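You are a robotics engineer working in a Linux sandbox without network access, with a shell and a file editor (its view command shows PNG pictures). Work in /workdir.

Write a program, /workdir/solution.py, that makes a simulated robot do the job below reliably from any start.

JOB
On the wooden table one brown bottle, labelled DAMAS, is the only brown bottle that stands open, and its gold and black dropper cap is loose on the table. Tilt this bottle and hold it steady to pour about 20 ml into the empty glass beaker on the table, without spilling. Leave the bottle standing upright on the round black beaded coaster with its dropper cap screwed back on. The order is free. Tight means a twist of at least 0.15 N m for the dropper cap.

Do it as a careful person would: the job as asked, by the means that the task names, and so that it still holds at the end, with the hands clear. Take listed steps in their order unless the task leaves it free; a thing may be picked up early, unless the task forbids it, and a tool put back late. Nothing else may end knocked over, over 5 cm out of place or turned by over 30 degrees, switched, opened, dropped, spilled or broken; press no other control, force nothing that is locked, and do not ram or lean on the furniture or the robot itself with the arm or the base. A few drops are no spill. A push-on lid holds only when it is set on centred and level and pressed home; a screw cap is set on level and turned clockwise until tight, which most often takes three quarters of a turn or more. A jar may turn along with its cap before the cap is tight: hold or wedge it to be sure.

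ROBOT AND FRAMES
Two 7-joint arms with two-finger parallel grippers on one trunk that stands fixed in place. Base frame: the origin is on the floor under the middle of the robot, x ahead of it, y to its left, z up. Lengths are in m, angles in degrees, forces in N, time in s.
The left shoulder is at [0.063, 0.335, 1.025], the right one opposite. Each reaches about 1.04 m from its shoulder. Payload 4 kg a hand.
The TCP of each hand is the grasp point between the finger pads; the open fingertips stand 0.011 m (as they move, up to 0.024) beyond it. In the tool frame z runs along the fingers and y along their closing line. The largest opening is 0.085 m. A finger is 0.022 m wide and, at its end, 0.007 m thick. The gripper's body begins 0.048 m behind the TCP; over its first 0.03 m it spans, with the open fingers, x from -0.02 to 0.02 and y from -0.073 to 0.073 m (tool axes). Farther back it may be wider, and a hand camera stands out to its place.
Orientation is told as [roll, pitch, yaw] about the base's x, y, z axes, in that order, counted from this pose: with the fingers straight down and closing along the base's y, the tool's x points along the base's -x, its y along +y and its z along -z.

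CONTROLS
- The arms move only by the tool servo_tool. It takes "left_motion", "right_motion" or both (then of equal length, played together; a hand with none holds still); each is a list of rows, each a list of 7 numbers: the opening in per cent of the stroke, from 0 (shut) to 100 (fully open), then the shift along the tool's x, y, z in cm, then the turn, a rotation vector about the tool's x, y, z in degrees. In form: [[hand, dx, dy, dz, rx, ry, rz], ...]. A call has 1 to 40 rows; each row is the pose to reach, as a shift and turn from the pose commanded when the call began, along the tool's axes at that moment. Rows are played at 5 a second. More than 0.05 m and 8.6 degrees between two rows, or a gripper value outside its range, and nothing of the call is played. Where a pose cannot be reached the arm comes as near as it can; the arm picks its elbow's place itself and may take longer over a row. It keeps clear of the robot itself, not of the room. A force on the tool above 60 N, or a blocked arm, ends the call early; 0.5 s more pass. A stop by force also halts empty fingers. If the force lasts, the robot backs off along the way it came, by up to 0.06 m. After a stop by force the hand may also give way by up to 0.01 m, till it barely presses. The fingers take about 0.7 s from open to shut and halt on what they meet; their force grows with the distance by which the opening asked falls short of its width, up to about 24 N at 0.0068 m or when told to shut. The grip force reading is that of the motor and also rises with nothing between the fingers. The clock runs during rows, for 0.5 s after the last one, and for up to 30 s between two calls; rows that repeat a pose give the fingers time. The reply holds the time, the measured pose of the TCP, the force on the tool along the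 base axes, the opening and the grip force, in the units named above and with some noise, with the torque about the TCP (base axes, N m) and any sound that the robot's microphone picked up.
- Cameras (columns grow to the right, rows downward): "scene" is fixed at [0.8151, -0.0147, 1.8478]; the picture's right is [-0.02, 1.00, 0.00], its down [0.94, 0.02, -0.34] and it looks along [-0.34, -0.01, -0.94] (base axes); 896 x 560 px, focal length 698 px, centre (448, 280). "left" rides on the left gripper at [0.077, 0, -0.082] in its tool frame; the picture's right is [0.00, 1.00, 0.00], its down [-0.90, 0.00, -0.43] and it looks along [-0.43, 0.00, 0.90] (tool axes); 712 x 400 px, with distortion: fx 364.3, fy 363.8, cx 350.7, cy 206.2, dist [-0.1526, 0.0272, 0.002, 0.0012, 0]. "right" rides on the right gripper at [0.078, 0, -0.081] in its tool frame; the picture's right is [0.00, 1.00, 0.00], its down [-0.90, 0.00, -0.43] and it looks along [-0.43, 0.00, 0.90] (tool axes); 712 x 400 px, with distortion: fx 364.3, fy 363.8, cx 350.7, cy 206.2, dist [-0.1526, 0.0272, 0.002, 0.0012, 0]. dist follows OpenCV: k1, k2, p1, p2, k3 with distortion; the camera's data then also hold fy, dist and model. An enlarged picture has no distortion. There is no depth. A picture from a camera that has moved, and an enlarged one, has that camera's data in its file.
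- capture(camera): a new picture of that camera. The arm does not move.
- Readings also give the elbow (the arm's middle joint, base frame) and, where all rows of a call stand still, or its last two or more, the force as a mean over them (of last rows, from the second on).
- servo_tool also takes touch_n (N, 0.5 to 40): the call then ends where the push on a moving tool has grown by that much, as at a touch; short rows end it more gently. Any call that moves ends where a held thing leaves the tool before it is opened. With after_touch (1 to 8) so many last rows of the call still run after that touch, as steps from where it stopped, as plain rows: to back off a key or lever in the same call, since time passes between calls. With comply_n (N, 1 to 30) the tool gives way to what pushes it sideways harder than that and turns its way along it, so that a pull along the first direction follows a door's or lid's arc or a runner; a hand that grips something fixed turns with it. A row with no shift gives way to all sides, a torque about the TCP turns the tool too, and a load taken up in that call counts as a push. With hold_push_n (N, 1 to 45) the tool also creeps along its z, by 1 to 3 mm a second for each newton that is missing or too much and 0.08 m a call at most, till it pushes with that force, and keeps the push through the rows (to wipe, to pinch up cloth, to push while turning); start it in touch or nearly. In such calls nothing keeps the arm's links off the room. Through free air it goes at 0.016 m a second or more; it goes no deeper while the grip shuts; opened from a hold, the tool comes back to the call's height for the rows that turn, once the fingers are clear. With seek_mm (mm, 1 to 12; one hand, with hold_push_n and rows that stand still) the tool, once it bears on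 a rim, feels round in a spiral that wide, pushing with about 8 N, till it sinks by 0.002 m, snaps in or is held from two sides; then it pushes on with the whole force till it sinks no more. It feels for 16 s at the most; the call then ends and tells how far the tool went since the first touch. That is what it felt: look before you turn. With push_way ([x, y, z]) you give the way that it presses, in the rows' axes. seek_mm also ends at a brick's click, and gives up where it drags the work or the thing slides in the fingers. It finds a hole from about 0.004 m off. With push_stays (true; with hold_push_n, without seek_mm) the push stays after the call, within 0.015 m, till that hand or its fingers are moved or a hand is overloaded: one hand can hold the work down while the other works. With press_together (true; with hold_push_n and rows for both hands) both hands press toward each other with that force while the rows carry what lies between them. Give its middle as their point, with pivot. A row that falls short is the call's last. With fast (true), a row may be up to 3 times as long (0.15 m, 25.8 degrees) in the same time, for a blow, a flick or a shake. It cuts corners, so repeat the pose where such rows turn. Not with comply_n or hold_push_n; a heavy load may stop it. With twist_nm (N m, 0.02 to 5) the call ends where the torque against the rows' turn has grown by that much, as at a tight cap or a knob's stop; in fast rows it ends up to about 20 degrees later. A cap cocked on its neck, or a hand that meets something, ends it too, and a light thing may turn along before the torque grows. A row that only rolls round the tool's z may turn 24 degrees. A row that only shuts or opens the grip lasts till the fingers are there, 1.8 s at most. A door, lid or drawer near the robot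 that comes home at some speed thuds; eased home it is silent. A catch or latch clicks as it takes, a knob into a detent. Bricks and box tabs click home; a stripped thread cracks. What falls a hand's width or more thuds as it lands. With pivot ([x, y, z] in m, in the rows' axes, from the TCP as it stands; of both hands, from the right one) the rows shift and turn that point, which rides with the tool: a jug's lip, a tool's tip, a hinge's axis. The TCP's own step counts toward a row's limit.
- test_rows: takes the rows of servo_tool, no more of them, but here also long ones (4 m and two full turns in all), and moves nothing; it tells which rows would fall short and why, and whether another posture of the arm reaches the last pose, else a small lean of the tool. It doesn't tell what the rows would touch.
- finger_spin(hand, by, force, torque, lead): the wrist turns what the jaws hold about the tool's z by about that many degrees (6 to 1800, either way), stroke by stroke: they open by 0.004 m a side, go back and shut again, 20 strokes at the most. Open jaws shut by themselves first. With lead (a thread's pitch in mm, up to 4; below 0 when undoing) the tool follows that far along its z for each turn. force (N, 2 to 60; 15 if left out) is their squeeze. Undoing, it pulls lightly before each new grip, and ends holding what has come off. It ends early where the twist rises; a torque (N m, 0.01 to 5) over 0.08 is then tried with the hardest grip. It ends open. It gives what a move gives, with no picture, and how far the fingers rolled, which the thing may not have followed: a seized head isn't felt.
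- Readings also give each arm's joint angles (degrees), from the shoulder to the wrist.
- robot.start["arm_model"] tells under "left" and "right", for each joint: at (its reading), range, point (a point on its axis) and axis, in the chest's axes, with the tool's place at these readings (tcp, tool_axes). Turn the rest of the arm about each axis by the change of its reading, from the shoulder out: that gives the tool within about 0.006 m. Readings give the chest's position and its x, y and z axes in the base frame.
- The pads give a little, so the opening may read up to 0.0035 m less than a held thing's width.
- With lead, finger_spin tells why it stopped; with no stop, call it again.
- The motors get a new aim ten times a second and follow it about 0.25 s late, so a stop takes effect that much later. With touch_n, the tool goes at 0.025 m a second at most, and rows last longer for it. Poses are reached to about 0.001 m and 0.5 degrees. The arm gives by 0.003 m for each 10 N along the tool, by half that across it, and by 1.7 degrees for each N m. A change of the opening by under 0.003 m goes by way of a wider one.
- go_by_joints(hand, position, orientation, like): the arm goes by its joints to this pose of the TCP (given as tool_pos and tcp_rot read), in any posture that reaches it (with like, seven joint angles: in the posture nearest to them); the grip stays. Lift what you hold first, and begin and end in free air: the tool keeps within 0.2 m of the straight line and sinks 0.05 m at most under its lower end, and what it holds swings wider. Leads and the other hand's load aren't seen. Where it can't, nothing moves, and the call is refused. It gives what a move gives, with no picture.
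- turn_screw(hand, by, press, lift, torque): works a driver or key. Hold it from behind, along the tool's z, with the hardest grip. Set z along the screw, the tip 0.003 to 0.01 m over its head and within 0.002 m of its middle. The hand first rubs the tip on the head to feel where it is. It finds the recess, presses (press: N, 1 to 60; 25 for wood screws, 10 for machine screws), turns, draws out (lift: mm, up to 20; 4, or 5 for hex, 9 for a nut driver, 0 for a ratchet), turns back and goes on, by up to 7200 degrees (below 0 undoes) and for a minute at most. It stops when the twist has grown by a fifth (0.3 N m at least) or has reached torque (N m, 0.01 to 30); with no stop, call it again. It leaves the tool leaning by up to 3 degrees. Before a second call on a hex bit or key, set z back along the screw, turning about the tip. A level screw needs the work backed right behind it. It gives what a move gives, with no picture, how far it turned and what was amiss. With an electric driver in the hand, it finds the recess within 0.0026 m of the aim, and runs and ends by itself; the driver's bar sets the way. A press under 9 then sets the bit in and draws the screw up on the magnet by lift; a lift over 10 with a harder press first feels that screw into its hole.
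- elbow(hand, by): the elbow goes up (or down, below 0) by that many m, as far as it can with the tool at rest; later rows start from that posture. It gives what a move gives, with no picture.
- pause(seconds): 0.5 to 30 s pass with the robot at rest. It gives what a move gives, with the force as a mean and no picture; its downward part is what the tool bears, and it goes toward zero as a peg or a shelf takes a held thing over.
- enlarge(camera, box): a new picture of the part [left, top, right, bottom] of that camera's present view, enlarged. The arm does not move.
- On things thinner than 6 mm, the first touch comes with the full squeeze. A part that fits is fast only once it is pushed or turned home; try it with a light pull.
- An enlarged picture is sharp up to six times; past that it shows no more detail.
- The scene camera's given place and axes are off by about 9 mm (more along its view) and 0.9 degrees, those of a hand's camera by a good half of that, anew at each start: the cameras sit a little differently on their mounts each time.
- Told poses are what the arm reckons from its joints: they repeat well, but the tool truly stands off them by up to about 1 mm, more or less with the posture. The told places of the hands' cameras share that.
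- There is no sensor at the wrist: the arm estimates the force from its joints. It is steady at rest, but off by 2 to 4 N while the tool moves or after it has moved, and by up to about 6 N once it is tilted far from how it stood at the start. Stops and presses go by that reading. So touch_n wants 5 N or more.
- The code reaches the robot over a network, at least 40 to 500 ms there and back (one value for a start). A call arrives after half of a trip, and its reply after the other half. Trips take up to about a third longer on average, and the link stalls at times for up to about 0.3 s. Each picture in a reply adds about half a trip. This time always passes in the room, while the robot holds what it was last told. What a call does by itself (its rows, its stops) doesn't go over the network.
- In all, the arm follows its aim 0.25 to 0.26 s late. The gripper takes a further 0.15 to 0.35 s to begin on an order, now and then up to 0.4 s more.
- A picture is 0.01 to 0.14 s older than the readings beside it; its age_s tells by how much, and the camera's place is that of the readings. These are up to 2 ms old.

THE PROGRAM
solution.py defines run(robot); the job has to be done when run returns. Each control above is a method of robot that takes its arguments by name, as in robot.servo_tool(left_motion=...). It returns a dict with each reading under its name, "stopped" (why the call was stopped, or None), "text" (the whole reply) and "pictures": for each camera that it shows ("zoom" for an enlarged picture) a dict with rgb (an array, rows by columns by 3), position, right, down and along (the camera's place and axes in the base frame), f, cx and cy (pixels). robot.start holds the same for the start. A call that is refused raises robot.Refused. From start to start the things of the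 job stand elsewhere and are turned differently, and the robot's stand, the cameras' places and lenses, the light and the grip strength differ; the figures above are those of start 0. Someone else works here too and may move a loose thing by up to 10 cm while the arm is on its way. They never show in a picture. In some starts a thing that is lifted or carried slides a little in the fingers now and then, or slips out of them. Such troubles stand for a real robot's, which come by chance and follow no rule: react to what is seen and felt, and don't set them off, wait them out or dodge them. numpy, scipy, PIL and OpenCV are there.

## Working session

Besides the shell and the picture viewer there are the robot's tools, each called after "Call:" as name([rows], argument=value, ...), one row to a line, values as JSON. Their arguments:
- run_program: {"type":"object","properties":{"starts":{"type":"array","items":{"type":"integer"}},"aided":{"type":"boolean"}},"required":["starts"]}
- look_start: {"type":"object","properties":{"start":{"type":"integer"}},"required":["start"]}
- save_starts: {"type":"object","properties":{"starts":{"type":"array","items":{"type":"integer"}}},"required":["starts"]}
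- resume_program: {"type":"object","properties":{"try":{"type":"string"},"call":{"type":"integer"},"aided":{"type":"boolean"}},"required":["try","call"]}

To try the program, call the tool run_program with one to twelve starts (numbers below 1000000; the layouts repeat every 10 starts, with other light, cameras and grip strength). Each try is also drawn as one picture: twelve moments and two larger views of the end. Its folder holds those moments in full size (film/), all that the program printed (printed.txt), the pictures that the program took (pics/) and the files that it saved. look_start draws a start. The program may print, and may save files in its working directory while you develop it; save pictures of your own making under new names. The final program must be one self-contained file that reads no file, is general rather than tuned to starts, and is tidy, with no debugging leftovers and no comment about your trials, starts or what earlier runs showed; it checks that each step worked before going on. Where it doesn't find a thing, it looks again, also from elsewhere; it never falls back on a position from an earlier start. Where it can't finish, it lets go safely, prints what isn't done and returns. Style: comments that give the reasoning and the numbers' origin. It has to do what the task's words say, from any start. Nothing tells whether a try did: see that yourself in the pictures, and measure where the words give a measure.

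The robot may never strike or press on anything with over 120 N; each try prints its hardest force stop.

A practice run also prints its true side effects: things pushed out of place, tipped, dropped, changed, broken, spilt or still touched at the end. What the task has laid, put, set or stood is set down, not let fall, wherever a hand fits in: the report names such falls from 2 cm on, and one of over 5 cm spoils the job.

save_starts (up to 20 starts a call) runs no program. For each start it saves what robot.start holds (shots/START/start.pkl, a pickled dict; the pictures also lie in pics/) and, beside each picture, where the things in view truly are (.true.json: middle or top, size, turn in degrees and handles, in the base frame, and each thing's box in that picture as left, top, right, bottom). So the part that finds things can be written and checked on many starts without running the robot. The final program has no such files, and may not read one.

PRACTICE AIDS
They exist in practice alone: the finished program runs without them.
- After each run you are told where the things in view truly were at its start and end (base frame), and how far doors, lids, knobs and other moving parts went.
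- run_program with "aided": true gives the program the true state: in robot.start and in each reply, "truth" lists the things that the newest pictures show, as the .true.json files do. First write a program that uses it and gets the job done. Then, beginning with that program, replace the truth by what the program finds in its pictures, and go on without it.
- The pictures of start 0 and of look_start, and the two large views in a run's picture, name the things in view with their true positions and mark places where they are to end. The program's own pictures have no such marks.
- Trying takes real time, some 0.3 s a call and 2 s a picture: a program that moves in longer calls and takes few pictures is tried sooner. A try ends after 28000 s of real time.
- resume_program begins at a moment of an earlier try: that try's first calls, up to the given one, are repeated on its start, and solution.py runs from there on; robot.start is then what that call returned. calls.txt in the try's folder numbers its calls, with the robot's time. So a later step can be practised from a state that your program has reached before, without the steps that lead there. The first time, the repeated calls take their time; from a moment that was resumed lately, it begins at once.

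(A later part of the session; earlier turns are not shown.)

```bash
cd /workdir/runs; for s in 10 14 15 16; do echo "#### $s"; cat 013_start$s/printed.txt | cut -c1-210; done
```

```text
#### 10
== prepare after call 0, t=0, wall=0
  [1 0s] note {'bottle': array([ 7. , -6. ,  0.5]), 'beaker': array([  4. , -10. ,  -0.5]), 'coaster': array([ 6. , -6. , -0.5]), 'cap': array([ 3.8, -6. , -0.5])}
== pour after call 7, t=22, wall=33
  [10 25s] sight right bottle True err [-0.5  0.7  0.4] sup [[0.77, 0.75, 0.55], [0.77, 0.75, 0.55], [0.77, 0.75, 0.55]] at [0.7695 0.0507 0.9399]  cpu 0.13
  [12 28s] sight right bottle True err [-0.7  0.4  0.4] sup [[0.69, 0.73, 0.56], [0.69, 0.73, 0.56], [0.69, 0.73, 0.56]] at [0.7693 0.0504 0.9399]  cpu 0.16
  [15 33s] check_load right bottle True err [-0.4  0.3 -0.5] sup [[0.45, 0.54, 0.31], [0.45, 0.54, 0.31], [0.49, 0.66, 0.1]] at [0.7696 0.0503 0.94  ] lean 0.0/0 cpu 0.54
  [17 36s] check_load right bottle True err [-0.1  0.3  0.4] sup [[0.45, 0.55, 0.3], [0.45, 0.56, 0.3], [0.45, 0.57, 0.32]] at [0.7699 0.0503 0.9799] lean 0.0/0 cpu 0.58
  [21 44s] beaker True [-1.2  0.4 -0.6] [0.41  0.214 0.17 ] [ 0.6778 -0.1576  0.9402]
  [22 44s] check_load right bottle True err [-0.   0.4  0.4] sup [[0.6, 0.59, 0.36], [0.59, 0.59, 0.36], [0.61, 0.73, 0.14]] at [ 0.6771 -0.2466  1.0249] lean 0.1/0 cpu 0.56
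  [24 50s] check_load right bottle True err [-0.6  0.7 -0.4] sup [[0.45, 0.49, 0.35], [0.45, 0.49, 0.35], [0.44, 0.44, 0.28]] at [ 0.6775 -0.2941  1.0276] lean 67.8/68 cpu 0.52
  [26 50s] beaker True [-1.  -0.1 -0.6] [0.452 0.223 0.195] [ 0.678  -0.1581  0.9403]
tilt 79.5 t 54.4: 2.3 ml 0.072
tilt 81.0 t 56.7: 2.3 ml 0.07
tilt 82.5 t 59.1: 2.3 ml 0.071
tilt 84.0 t 61.4: 2.7 ml 0.068
tilt 84.0 t 63.8: 2.3 ml 0.07
tilt 84.0 t 66.1: 2.3 ml 0.069
tilt 84.0 t 68.4: 2.3 ml 0.068
tilt 85.5 t 70.8: 2.7 ml 0.069
tilt 85.5 t 73.1: 2.7 ml 0.069
tilt 85.5 t 75.4: 2.3 ml 0.071
tilt 85.5 t 77.8: 2.7 ml 0.069
tilt 87.0 t 80.1: 4.1 ml 0.046
tilt 87.0 t 82.5: 45.0 ml 0.053
tilt 87.0 t 84.8: 9.9 ml 0.058
tilt 87.0 t 87.1: 9.9 ml 0.057
tilt 88.5 t 89.5: 44.7 ml 0.059
tilt 88.5 t 91.8: 17.0 ml 0.082
tilt 88.5 t 94.1: 17.0 ml 0.087
tilt 88.5 t 96.5: 15.6 ml 0.117
tilt 90.0 t 98.8: 23.5 ml 0.138
tilt 90.0 t 101.1: 27.5 ml 0.112
tilt 90.0 t 103.5: 23.1 ml 0.14
tilt 90.0 t 105.8: 23.1 ml 0.14
The beaker holds about 23.1 ml.
== park_bottle after call 76, t=115, wall=418
  [80 129s] note {'cap': array([ 2.6, -3.8, -0.6])}
  [83 137s] check_load right bottle True err [-0.8 -0.1  0.1] sup [[0.58, 0.57, 0.28], [0.57, 0.57, 0.28], [0.64, 0.54, 0.23]] at [0.6002 0.2499 0.9706] lean 0.0/0 cpu 0.50
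   stop 85 stopped in row 8 (right hand): the force on the tool changed by as much as was asked; the commanded pose now l
  [88 146s] sight right bottle True err [-0.8  0.6  0.5] sup [[0.88, 0.69, 0.56], [0.88, 0.69, 0.56], [0.88, 0.68, 0.56]] at [0.6002 0.2506 0.94  ]  cpu 0.15
== fit_cap after call 89, t=150, wall=488
  [92 154s] sight left cap True err [ 1.5 -0.7 -0.6] sup [[0.71, 0.71, 0.39, 0.53], [0.71, 0.71, 0.37, 0.53], [0.71, 0.71, 0.39, 0.53]] at [0.6407 0.1093 0.9544]  cpu 0.53
  [94 157s] sight left cap True err [ 0.8 -0.7 -0.6] sup [[0.76, 0.75, 0.36, 0.69], [0.76, 0.75, 0.36, 0.69], [0.25, 0.14, 0.05, 0.03]] at [0.64   0.1094 0.9544]  cpu 0.67
  [105 179s] sight right bottle True err [-1.1  0.7  0.5] sup [[0.98, 0.72, 0.61], [0.98, 0.72, 0.61], [0.98, 0.72, 0.61]] at [0.5999 0.2507 0.94  ]  cpu 0.11
  [107 181s] sight right bottle True err [-1.3  0.2  0.5] sup [[0.8, 0.71, 0.55], [0.8, 0.71, 0.55], [0.8, 0.71, 0.55]] at [0.5997 0.2502 0.94  ]  cpu 0.15
  [110 187s] check_load right bottle True err [-1.   0.6 -0.4] sup [[0.65, 0.67, 0.48], [0.65, 0.67, 0.47], [0.65, 0.68, 0.46]] at [0.6    0.2506 0.9401] lean 0.0/0 cpu 0.45
  [111 187s] check_load left cap True err [ 1.5 -0.   0.5] sup [[0.65, 0.32, 0.67, 0.75], [0.65, 0.32, 0.67, 0.75], [0.56, 0.33, 0.73, 0.73]] at [0.5274 0.3029 1.1883] lean 0.1/0 cpu 0.34
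  [113 187s] sight left bottle True err [ 2.1 -0.6 -0.5] sup [[0.52, 0.79, 0.44], [0.52, 0.8, 0.44], [0.52, 0.79, 0.44]] at [0.6031 0.2494 0.94  ]  cpu 0.12
  [118 197s] check_load left cap True err [ 3.1 -0.9  1. ] sup [[0.64, 0.33, 0.69, 0.11], [0.64, 0.33, 0.7, 0.11], [0.48, 0.56, 0.47, 0.16]] at [0.6043 0.2486 1.0928] lean 1.5/0 cpu 0.32
  [120 197s] sight left bottle True err [ 1.4 -0.4 -0.5] sup [[0.42, 0.55, 0.15], [0.42, 0.55, 0.15], [0.42, 0.55, 0.17]] at [0.6024 0.2496 0.94  ]  cpu 0.19
   stop 126 stopped in row 12 (left hand): the force on the tool changed by as much as was asked; the commanded pose now l
collar at 0.1253
== screw_cap after call 128, t=207, wall=620
   stop 134 the twist at the wrist rose to the torque asked for
360.0 the twist at the wrist rose to the torque asked for
== shelve_bottle after call 137, t=262, wall=803
  [141 274s] note {'coaster': array([ 4. ,  3. , -0.6]), 'beaker': array([-1. ,  1. , -0.6])}
  [143 276s] check_load right bottle True err [-0.9 -0.2  0.9] sup [[0.07, 0.73, 0.48], [0.12, 0.35, 0.15], [0.3, 0.1, 0.14]] at [0.5991 0.2498 0.9754] lean 0.0/0 cpu 0.55
  [145 281s] sight left coaster True err [ 1.3  0.7 -0.6] sup [[0.36], [0.36], [0.36]] at [ 0.6023 -0.0253  0.9399]  cpu 0.06
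  [146 281s] check_load right bottle True err [-1.   0.1  0.5] sup [[0.05, 0.77, 0.38], [0.06, 0.32, 0.18], [0.05, 0.77, 0.4]] at [ 0.6048 -0.0229  0.975 ] lean 0.1/0 cpu 0.56
   stop 148 stopped in row 8 (right hand): the force on the tool changed by as much as was asked; the commanded pose now l
== end after call 152, t=292, wall=897, began 19:15:31
#### 14
== prepare after call 0, t=0, wall=0
  [1 0s] note {'bottle': array([  1. , -19. ,   0.5]), 'beaker': array([ -1. , -17. ,  -0.5]), 'coaster': array([  2. , -17. ,  -0.5]), 'cap': None}
== pour after call 7, t=21, wall=30
  [10 24s] sight right bottle True err [-1.6  2.  -0. ] sup [[0.36, 0.15, 0.52], [0.78, 0.83, 0.55], [0.8, 0.83, 0.55]] at [0.6744 0.076  0.9395]  cpu 0.13
  [12 26s] sight right bottle True err [-1.1  2.8 -0. ] sup [[0.72, 0.66, 0.5], [0.72, 0.66, 0.5], [0.72, 0.66, 0.5]] at [0.6749 0.0768 0.9395]  cpu 0.17
  [15 30s] check_load right bottle True err [-0.3  3.5 -0.6] sup [[0.47, 0.42, 0.17], [0.47, 0.41, 0.17], [0.45, 0.69, 0.16]] at [0.6774 0.079  0.9399] lean 2.0/0 cpu 0.55
  [17 33s] check_load right bottle True err [0.1 3.9 0.2] sup [[0.42, 0.7, 0.18], [0.41, 0.7, 0.19], [0.38, 0.37, 0.18]] at [0.6768 0.0792 0.9807] lean 2.0/0 cpu 0.61
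  [21 41s] beaker True [-0.7  1.2 -1. ] [0.067 0.048 0.095] [ 0.8593 -0.0488  0.9417]
  [22 41s] check_load right bottle True err [1.4 3.2 0.3] sup [[0.57, 0.7, 0.15], [0.56, 0.7, 0.13], [0.2, 0.31, 0.4]] at [ 0.8564 -0.1305  1.0238] lean 0.3/2 cpu 0.55
  [24 46s] check_load right bottle True err [ 0.7  2.6 -0.7] sup [[0.54, 0.64, 0.17], [0.55, 0.64, 0.17], [0.55, 0.63, 0.18]] at [ 0.8596 -0.1855  1.027 ] lean 68.4/68 cpu 0.60
  [26 46s] beaker True [-0.7  1.2 -1. ] [0.106 0.049 0.098] [ 0.8593 -0.0488  0.9418]
tilt 79.5 t 49.0: 2.7 ml 0.055
tilt 81.0 t 50.9: 3.1 ml 0.053
tilt 82.5 t 52.7: 3.1 ml 0.053
tilt 84.0 t 54.5: 3.1 ml 0.052
tilt 84.0 t 56.4: 2.7 ml 0.053
tilt 84.0 t 58.2: 2.7 ml 0.053
tilt 84.0 t 60.1: 2.7 ml 0.052
tilt 85.5 t 61.9: 2.7 ml 0.053
tilt 85.5 t 63.8: 3.1 ml 0.052
tilt 85.5 t 65.6: 2.7 ml 0.053
tilt 85.5 t 67.4: 2.7 ml 0.053
tilt 87.0 t 69.3: 3.4 ml 0.061
tilt 87.0 t 71.1: 8.4 ml 0.076
tilt 87.0 t 72.9: 0.0 ml 0.04
tilt 87.0 t 74.8: 12.7 ml 0.041
tilt 88.5 t 76.6: 14.5 ml 0.07
tilt 88.5 t 78.4: 19.6 ml 0.092
tilt 88.5 t 80.3: 18.8 ml 0.095
tilt 88.5 t 82.1: 20.6 ml 0.12
The beaker holds about 18.1 ml.
== park_bottle after call 68, t=90, wall=365
  [72 104s] note {'cap': array([ -3. , -13.4,  -1. ])}
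  [75 110s] check_load right bottle True err [-1.   3.   0.4] sup [[0.46, 0.67, 0.22], [0.46, 0.66, 0.22], [0.2, 0.36, 0.26]] at [0.6399 0.2901 0.9689] lean 0.1/2 cpu 0.56
   stop 77 stopped in row 7 (right hand): the force on the tool changed by as much as was asked; the commanded pose now l
  [80 118s] sight right bottle True err [-2.7  1.3  1.1] sup [[0.45, 0.77, 0.57], [0.45, 0.76, 0.57], [0.45, 0.76, 0.57]] at [0.6383 0.2863 0.9406]  cpu 0.15
== fit_cap after call 81, t=122, wall=426
  [84 126s] sight left cap True err [-0.1  0.2 -1. ] sup [[0.76, 0.75, 0.35, 0.53], [0.76, 0.75, 0.35, 0.54], [0.19, 0.28, 0.01, 0.02]] at [0.6901 0.1601 0.954 ]  cpu 0.57
  [86 128s] sight left cap True err [-0.5  0.2 -1. ] sup [[0.78, 0.73, 0.25, 0.57], [0.78, 0.73, 0.25, 0.57], [0.11, 0.11, 0.1, 0.02]] at [0.6897 0.1602 0.954 ]  cpu 0.80
  [97 148s] sight right bottle True err [-3.6  1.2  1.1] sup [[0.8, 0.71, 0.65], [0.8, 0.71, 0.65], [0.8, 0.73, 0.65]] at [0.6374 0.2862 0.9406]  cpu 0.11
  [99 149s] sight right bottle True err [-3.3  1.6  1.1] sup [[0.73, 0.72, 0.54], [0.73, 0.73, 0.54], [0.73, 0.73, 0.54]] at [0.6377 0.2866 0.9406]  cpu 0.15
  [102 154s] check_load right bottle True err [-2.4  2.1 -0.5] sup [[0.6, 0.67, 0.39], [0.6, 0.67, 0.39], [0.59, 0.68, 0.35]] at [0.6386 0.2871 0.94  ] lean 0.0/0 cpu 0.48
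  [103 154s] check_load left cap True err [ 1.4 -0.5 -0. ] sup [[0.71, 0.38, 0.57, 0.57], [0.69, 0.38, 0.57, 0.57], [0.71, 0.38, 0.57, 0.57]] at [0.5648 0.3386 1.1888] lean 0.8/0 cpu 0.36
  [105 154s] sight left bottle True err [ 0.5 -0.4  0.1] sup [[0.4, 0.69, 0.47], [0.4, 0.69, 0.49], [0.41, 0.69, 0.49]] at [0.6415 0.2846 0.9406]  cpu 0.12
  [110 162s] check_load left cap True err [ 2.7 -0.4  0.2] sup [[0.7, 0.43, 0.84, 0.12], [0.72, 0.41, 0.82, 0.12], [0.69, 0.42, 0.73, 0.12]] at [0.6415 0.2845 1.093 ] lean 0.4/1 cpu 0.35
  [112 162s] sight left bottle True err [ 0.4 -0.3  0.1] sup [[0.76, 0.73, 0.48], [0.76, 0.73, 0.52], [0.77, 0.74, 0.52]] at [0.6414 0.2847 0.9406]  cpu 0.20
   stop 118 stopped in row 12 (left hand): the force on the tool changed by as much as was asked; the commanded pose now l
collar at 0.1250
== screw_cap after call 120, t=169, wall=544
   stop 126 the twist at the wrist rose to the torque asked for
368.0 the twist at the wrist rose to the torque asked for
== shelve_bottle after call 129, t=222, wall=654
  [133 233s] note {'coaster': array([-1.,  4., -1.]), 'beaker': 'missing'}
  [135 235s] check_load right bottle True err [-2.4  1.8  0.6] sup [[0.05, 0.7, 0.34], [0.07, 0.36, 0.2], [0.1, 0.5, 0.27]] at [0.6375 0.2868 0.9751] lean 0.0/0 cpu 0.60
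  [137 240s] sight left coaster True err [-1.6  1.6 -1. ] sup [[0.4], [0.4], [0.4]] at [ 0.6814 -0.0604  0.9395]  cpu 0.07
  [138 240s] check_load right bottle True err [-1.3  1.7  0. ] sup [[0.03, 0.73, 0.42], [0.1, 0.33, 0.2], [0.04, 0.74, 0.42]] at [ 0.6826 -0.0585  0.9745] lean 0.2/0 cpu 0.59
   stop 140 stopped in row 8 (right hand): the force on the tool changed by as much as was asked; the commanded pose now l
== end after call 144, t=250, wall=715, began 19:15:32
#### 15
== prepare after call 0, t=0, wall=0
  [1 0s] note {'bottle': array([-10. ,   5. ,   0.5]), 'beaker': array([-18. ,   0. ,  -0.5]), 'coaster': array([-14. ,   3. ,  -0.5]), 'cap': array([-17.3,  -0.9,  -0.5])}
== pour after call 6, t=15, wall=26
  [9 20s] sight right bottle True err [0.1 0.1 0. ] sup [[0.62, 0.85, 0.58], [0.62, 0.85, 0.58], [0.62, 0.85, 0.58]] at [0.6381 0.1501 0.9395]  cpu 0.14
  [11 22s] sight right bottle True err [-0.   0.2  0. ] sup [[0.67, 0.63, 0.62], [0.67, 0.63, 0.63], [0.67, 0.63, 0.62]] at [0.638  0.1502 0.9395]  cpu 0.16
  [14 27s] check_load right bottle True err [-0.3  0.3 -0.6] sup [[0.42, 0.61, 0.4], [0.43, 0.59, 0.36], [0.41, 0.49, 0.33]] at [0.6377 0.1503 0.9399] lean 0.0/0 cpu 0.54
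  [16 29s] check_load right bottle True err [-0.2  0.5 -0.4] sup [[0.45, 0.61, 0.49], [0.46, 0.61, 0.49], [0.48, 0.75, 0.26]] at [0.6378 0.1504 0.9801] lean 0.0/0 cpu 0.55
  [22 42s] beaker True [-0.7 -2.  -1. ] [0.36  0.129 0.262] [ 0.6463 -0.255   0.94  ]
  [23 42s] check_load right bottle True err [-0.4  0.9 -0.1] sup [[0.54, 0.57, 0.35], [0.54, 0.57, 0.33], [0.44, 0.76, 0.21]] at [ 0.6395 -0.343   1.0244] lean 0.1/0 cpu 0.54
  [25 47s] check_load right bottle True err [-0.2  0.3 -0. ] sup [[0.32, 0.47, 0.44], [0.33, 0.49, 0.44], [0.32, 0.66, 0.28]] at [ 0.6457 -0.3916  1.0273] lean 68.1/68 cpu 0.55
  [27 47s] beaker True [-0.8 -2.1 -1. ] [0.355 0.128 0.29 ] [ 0.6462 -0.2551  0.9397]
tilt 79.5 t 49.9: 2.7 ml 0.054
tilt 81.0 t 51.8: 2.7 ml 0.055
tilt 82.5 t 53.6: 2.7 ml 0.053
tilt 84.0 t 55.4: 2.7 ml 0.053
tilt 84.0 t 57.3: 2.7 ml 0.052
tilt 84.0 t 59.1: 2.7 ml 0.053
tilt 84.0 t 60.9: 2.7 ml 0.052
tilt 85.5 t 62.8: 2.7 ml 0.052
tilt 85.5 t 64.6: 2.7 ml 0.053
tilt 85.5 t 66.5: 2.7 ml 0.052
tilt 85.5 t 68.3: 2.7 ml 0.052
tilt 87.0 t 70.1: 2.7 ml 0.041
tilt 87.0 t 72.0: 8.4 ml 0.099
tilt 87.0 t 73.8: 5.6 ml 0.125
tilt 87.0 t 75.6: 5.9 ml 0.13
tilt 88.5 t 77.5: 14.9 ml 0.094
tilt 88.5 t 79.3: 15.3 ml 0.118
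tilt 88.5 t 81.2: 19.6 ml 0.125
tilt 88.5 t 83.0: 20.6 ml 0.125
The beaker holds about 19.2 ml.
== park_bottle after call 69, t=91, wall=358
  [73 103s] note {'cap': array([ -3.6, -17.2,  -1. ])}
  [76 111s] check_load right bottle True err [-0.1 -0.4  0.1] sup [[0.43, 0.64, 0.35], [0.43, 0.64, 0.37], [0.45, 0.74, 0.24]] at [0.5997 0.2508 0.9696] lean 0.2/0 cpu 0.50
   stop 78 stopped in row 6 (right hand): the force on the tool changed by as much as was asked; the commanded pose now l
  [81 118s] sight right bottle True err [-0.9 -0.2  0.4] sup [[0.71, 0.79, 0.58], [0.71, 0.79, 0.58], [0.71, 0.79, 0.58]] at [0.5991 0.2498 0.9399]  cpu 0.14
== fit_cap after call 82, t=121, wall=418
  [85 125s] sight left cap True err [-0.2 -0.8 -1. ] sup [[0.74, 0.71, 0.42, 0.73], [0.74, 0.71, 0.41, 0.73], [0.74, 0.71, 0.42, 0.72]] at [0.64   0.0591 0.954 ]  cpu 0.51
  [87 128s] sight left cap True err [-1.  -0.9 -1. ] sup [[0.79, 0.73, 0.38, 0.85], [0.79, 0.73, 0.38, 0.85], [0.18, 0.0, 0.17, 0.01]] at [0.6392 0.0591 0.954 ]  cpu 0.74
  [98 148s] sight right bottle True err [-0.9 -0.1  0.4] sup [[0.93, 0.74, 0.59], [0.93, 0.74, 0.59], [0.93, 0.74, 0.59]] at [0.5991 0.2499 0.9399]  cpu 0.10
  [100 150s] sight right bottle True err [-0.8 -0.2  0.4] sup [[0.78, 0.69, 0.61], [0.78, 0.69, 0.61], [0.78, 0.69, 0.61]] at [0.5992 0.2498 0.9399]  cpu 0.16
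  [103 154s] check_load right bottle True err [-0.5  0.   0.3] sup [[0.54, 0.66, 0.39], [0.54, 0.66, 0.39], [0.55, 0.65, 0.39]] at [0.5995 0.25   0.9398] lean 0.0/0 cpu 0.47
  [104 154s] check_load left cap True err [ 1.  -1.4 -0.4] sup [[0.41, 0.27, 0.59, 0.76], [0.41, 0.27, 0.59, 0.76], [0.45, 0.27, 0.59, 0.76]] at [0.5251 0.3008 1.1884] lean 0.4/0 cpu 0.33
  [106 154s] sight left bottle True err [-0.3 -1.   0.4] sup [[0.48, 0.68, 0.39], [0.48, 0.68, 0.39], [0.48, 0.68, 0.39]] at [0.5997 0.249  0.9399]  cpu 0.12
  [111 162s] check_load left cap True err [ 3.3 -3.6 -1. ] sup [[0.61, 0.31, 0.89, 0.13], [0.59, 0.33, 0.89, 0.14], [0.37, 0.18, 0.95, 0.14]] at [0.6017 0.2477 1.0928] lean 1.2/0 cpu 0.31
  [113 162s] sight left bottle True err [-0.1 -0.7  0.4] sup [[0.78, 0.5, 0.39], [0.21, 0.11, 0.33], [0.78, 0.5, 0.39]] at [0.5999 0.2493 0.9399]  cpu 0.18
   stop 119 stopped in row 7 (left hand): the force on the tool changed by as much as was asked; the commanded pose now li
collar at 0.1372
  [122 171s] check_load left cap True err [ 0.7 -1.8 -1. ] sup [[0.37, 0.17, 0.79, 0.7], [0.39, 0.17, 0.79, 0.7], [0.55, 0.21, 0.63, 0.77]] at [0.5248 0.3015 1.1878] lean 1.9/1 cpu 0.29
  [124 171s] sight left bottle True err [-0.5 -0.6  0.4] sup [[0.47, 0.62, 0.39], [0.47, 0.62, 0.39], [0.47, 0.62, 0.39]] at [0.5995 0.2494 0.9399]  cpu 0.12
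  [129 179s] check_load left cap True err [ 2.2 -2.7 -0.9] sup [[0.55, 0.31, 0.86, 0.15], [0.53, 0.31, 0.87, 0.16], [0.47, 0.21, 0.92, 0.15]] at [0.6007 0.2488 1.0919] lean 1.1/0 cpu 0.34
  [131 179s] sight left bottle True err [-0.5 -0.4  0.4] sup [[0.79, 0.56, 0.4], [0.29, 0.24, 0.13], [0.79, 0.56, 0.4]] at [0.5995 0.2496 0.9399]  cpu 0.17
   stop 137 stopped in row 7 (left hand): the force on the tool changed by as much as was asked; the commanded pose now li
collar at 0.1364
  [140 188s] check_load left cap True err [ 1.8 -1.3 -0.8] sup [[0.31, 0.24, 0.79, 0.71], [0.31, 0.24, 0.8, 0.71], [0.39, 0.22, 0.68, 0.74]] at [0.5254 0.3013 1.189 ] lean 1.2/1 cpu 0.31
  [142 188s] sight left bottle True err [-0.5 -0.3  0.4] sup [[0.48, 0.66, 0.41], [0.48, 0.66, 0.42], [0.48, 0.66, 0.41]] at [0.5995 0.2497 0.9399]  cpu 0.12
  [147 195s] check_load left cap True err [ 2.8 -2.6 -0.8] sup [[0.33, 0.29, 0.86, 0.13], [0.33, 0.29, 0.86, 0.14], [0.31, 0.32, 0.79, 0.14]] at [0.601 0.249 1.093] lean 1.6/0 cpu 0.33
  [149 195s] sight left bottle True err [-0.1 -0.7  0.4] sup [[0.78, 0.5, 0.39], [0.26, 0.13, 0.3], [0.78, 0.51, 0.39]] at [0.5999 0.2493 0.9399]  cpu 0.19
   stop 155 stopped in row 7 (left hand): the force on the tool changed by as much as was asked; the commanded pose now li
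collar at 0.1372
  [158 204s] check_load left cap True err [ 0.9 -1.5 -0.2] sup [[0.29, 0.19, 0.8, 0.7], [0.29, 0.19, 0.8, 0.7], [0.37, 0.27, 0.68, 0.76]] at [0.5255 0.3019 1.1886] lean 1.4/2 cpu 0.34
  [160 204s] sight left bottle True err [-0.3 -0.8  0.4] sup [[0.48, 0.58, 0.33], [0.48, 0.58, 0.33], [0.48, 0.58, 0.33]] at [0.5997 0.2492 0.9399]  cpu 0.12
  [165 212s] check_load left cap True err [ 3.1 -3.  -0.9] sup [[0.39, 0.27, 0.91, 0.15], [0.43, 0.27, 0.93, 0.14], [0.35, 0.18, 0.96, 0.13]] at [0.6023 0.2482 1.0919] lean 1.3/0 cpu 0.34
  [167 212s] sight left bottle True err [-0.4 -0.3  0.4] sup [[0.71, 0.55, 0.41], [0.1, 0.14, 0.31], [0.71, 0.55, 0.41]] at [0.5996 0.2497 0.9399]  cpu 0.20
   stop 173 stopped in row 7 (left hand): the force on the tool changed by as much as was asked; the commanded pose now li
collar at 0.1373
Traceback (most recent call last):
  File "solution.py", line 1173, in run
    try: _plain_run(spy)
         ~~~~~~~~~~^^^^^
  File "solution.py", line 1086, in run
    step()
    ~~~~^^
  File "solution.py", line 1170, in g
    return m0(self,*a,**k)
  File "solution.py", line 1038, in fit_cap
    raise Unfinished("the cap doesn't go onto the neck")
<run_path>.Unfinished: the cap doesn't go onto the neck

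== end after call 175, t=221, wall=708, began 19:15:32
#### 16
== prepare after call 0, t=0, wall=0
  [1 0s] note {'bottle': array([ 15. , -14. ,   0.5]), 'beaker': array([  8. , -12. ,  -0.5]), 'coaster': array([15. , -9. , -0.5]), 'cap': array([ 14.8, -14. ,  -0.5])}
== pour after call 7, t=21, wall=28
  [10 24s] sight right bottle True err [-0.1  0.3  0.3] sup [[0.26, 0.13, 0.14], [0.84, 0.77, 0.56], [0.82, 0.79, 0.56]] at [0.6339 0.0813 0.9398]  cpu 0.14
  [12 26s] sight right bottle True err [0.2 0.5 0.3] sup [[0.79, 0.7, 0.45], [0.79, 0.7, 0.45], [0.79, 0.7, 0.45]] at [0.6342 0.0815 0.9398]  cpu 0.19
  [15 31s] check_load right bottle True err [-0.1 -0.1 -0.7] sup [[0.45, 0.58, 0.23], [0.45, 0.58, 0.26], [0.48, 0.77, 0.15]] at [0.6339 0.0809 0.9398] lean 0.0/0 cpu 0.55
  [17 34s] check_load right bottle True err [ 0.1  0.  -0.6] sup [[0.47, 0.59, 0.32], [0.47, 0.59, 0.31], [0.47, 0.59, 0.31]] at [0.634  0.0811 0.9799] lean 0.1/0 cpu 0.56
  [21 42s] beaker True [ 0.5 -0.4 -0.7] [0.236 0.264 0.218] [ 0.8105 -0.0504  0.9398]
  [22 42s] check_load right bottle True err [-0.3  0.2 -0.6] sup [[0.48, 0.6, 0.31], [0.49, 0.6, 0.3], [0.47, 0.58, 0.44]] at [ 0.8027 -0.1328  1.0249] lean 0.0/0 cpu 0.53
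  [24 47s] check_load right bottle True err [-0.1  0.6 -1.3] sup [[0.42, 0.56, 0.3], [0.42, 0.56, 0.3], [0.46, 0.64, 0.16]] at [ 0.8104 -0.1873  1.0268] lean 67.9/68 cpu 0.50
  [26 47s] beaker True [-0.3  0.5 -0.7] [0.217 0.272 0.201] [ 0.8097 -0.0495  0.9404]
tilt 79.5 t 50.5: 0.0 ml 0.038
tilt 81.0 t 52.5: 0.0 ml 0.037
tilt 82.5 t 54.5: 0.0 ml 0.037
tilt 84.0 t 56.5: 0.0 ml 0.036
tilt 84.0 t 58.6: 0.0 ml 0.037
tilt 84.0 t 60.6: 0.0 ml 0.037
tilt 84.0 t 62.6: 0.0 ml 0.038
tilt 85.5 t 64.6: 0.0 ml 0.037
tilt 85.5 t 66.7: 0.0 ml 0.037
tilt 85.5 t 68.7: 0.0 ml 0.036
tilt 85.5 t 70.7: 0.0 ml 0.038
tilt 87.0 t 72.7: 0.0 ml 0.045
tilt 87.0 t 74.7: 9.5 ml 0.063
tilt 87.0 t 76.7: 9.5 ml 0.064
tilt 87.0 t 78.7: 9.5 ml 0.065
tilt 88.5 t 80.8: 14.5 ml 0.052
tilt 88.5 t 82.8: 16.7 ml 0.065
tilt 88.5 t 84.8: 16.7 ml 0.064
tilt 88.5 t 86.8: 14.9 ml 0.103
tilt 90.0 t 88.8: 21.4 ml 0.14
tilt 90.0 t 90.8: 25.7 ml 0.137
tilt 90.0 t 92.8: 26.7 ml 0.139
tilt 90.0 t 94.8: 22.8 ml 0.128
The beaker holds about 22.8 ml.
== park_bottle after call 76, t=103, wall=449
  [80 115s] note {'cap': array([ 0.6, -4.8, -0.7])}
  [83 123s] check_load right bottle True err [-0.2 -0.  -0.8] sup [[0.55, 0.52, 0.31], [0.55, 0.52, 0.31], [0.56, 0.7, 0.14]] at [0.5999 0.2802 0.9687] lean 0.2/0 cpu 0.46
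   stop 85 stopped in row 9 (right hand): the force on the tool changed by as much as was asked; the commanded pose now l
  [88 130s] sight right bottle True err [-0.1  0.6  0.1] sup [[0.85, 0.69, 0.47], [0.85, 0.69, 0.47], [0.85, 0.69, 0.48]] at [0.6009 0.2806 0.9396]  cpu 0.15
== fit_cap after call 89, t=134, wall=514
  [92 138s] sight left cap True err [-0.2  0.1 -0.7] sup [[0.74, 0.78, 0.27, 0.56], [0.74, 0.78, 0.27, 0.56], [0.74, 0.78, 0.27, 0.56]] at [0.64   0.16   0.9543]  cpu 0.55
  [94 140s] sight left cap True err [-1.1 -0.1 -0.7] sup [[0.78, 0.67, 0.39, 0.67], [0.78, 0.67, 0.39, 0.67], [0.12, 0.17, 0.28, 0.04]] at [0.6391 0.1599 0.9543]  cpu 0.77
  [105 161s] sight right bottle True err [-0.   1.   0.1] sup [[0.94, 0.71, 0.63], [0.94, 0.71, 0.63], [0.94, 0.71, 0.63]] at [0.601  0.281  0.9396]  cpu 0.10
  [107 163s] sight right bottle True err [-0.5  0.6  0.1] sup [[0.89, 0.65, 0.53], [0.89, 0.65, 0.53], [0.89, 0.65, 0.53]] at [0.6005 0.2806 0.9396]  cpu 0.15
  [110 168s] check_load right bottle True err [-0.3  0.3  0.3] sup [[0.69, 0.67, 0.54], [0.69, 0.67, 0.54], [0.7, 0.65, 0.56]] at [0.6007 0.2803 0.9398] lean 0.0/0 cpu 0.45
  [111 168s] check_load left cap True err [ 1.5 -0.9  0.3] sup [[0.39, 0.28, 0.7, 0.64], [0.39, 0.28, 0.7, 0.64], [0.65, 0.26, 0.61, 0.63]] at [0.5271 0.3315 1.187 ] lean 0.9/0 cpu 0.30
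  [113 168s] sight left bottle True err [ 1.  -0.9  0.1] sup [[0.56, 0.78, 0.4], [0.56, 0.78, 0.4], [0.56, 0.78, 0.4]] at [0.602  0.2791 0.9396]  cpu 0.11
  [118 176s] check_load left cap True err [ 1.9 -1.8 -1. ] sup [[0.61, 0.26, 0.85, 0.1], [0.63, 0.26, 0.85, 0.11], [0.41, 0.25, 0.86, 0.12]] at [0.6029 0.2782 1.0918] lean 0.1/1 cpu 0.30
  [120 176s] sight left bottle True err [ 0.3 -0.4  0.1] sup [[0.7, 0.6, 0.47], [0.7, 0.58, 0.47], [0.7, 0.6, 0.47]] at [0.6013 0.2796 0.9396]  cpu 0.17
   stop 126 stopped in row 13 (left hand): the force on the tool changed by as much as was asked; the commanded pose now l
collar at 0.1245
== screw_cap after call 128, t=184, wall=647
   stop 134 the twist at the wrist rose to the torque asked for
360.0 the twist at the wrist rose to the torque asked for
== shelve_bottle after call 137, t=238, wall=826
  [141 250s] note {'coaster': array([ 7. ,  2. , -0.7]), 'beaker': array([-2. ,  1. , -0.7])}
  [143 252s] check_load right bottle True err [-0.2 -0.9 -0. ] sup [[0.05, 0.74, 0.5], [0.05, 0.73, 0.5], [0.04, 0.74, 0.52]] at [0.5988 0.2791 0.9755] lean 0.0/0 cpu 0.50
  [145 257s] sight left coaster True err [-0.1  1.1 -0.7] sup [[0.43], [0.42], [0.42]] at [ 0.6019 -0.0629  0.9398]  cpu 0.06
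  [146 257s] check_load right bottle True err [-0.6 -0.8  0.2] sup [[0.06, 0.75, 0.46], [0.05, 0.75, 0.47], [0.05, 0.74, 0.45]] at [ 0.6104 -0.0618  0.9737] lean 0.0/0 cpu 0.49
   stop 148 stopped in row 8 (right hand): the force on the tool changed by as much as was asked; the commanded pose now l
== end after call 152, t=267, wall=926, began 19:14:13
```

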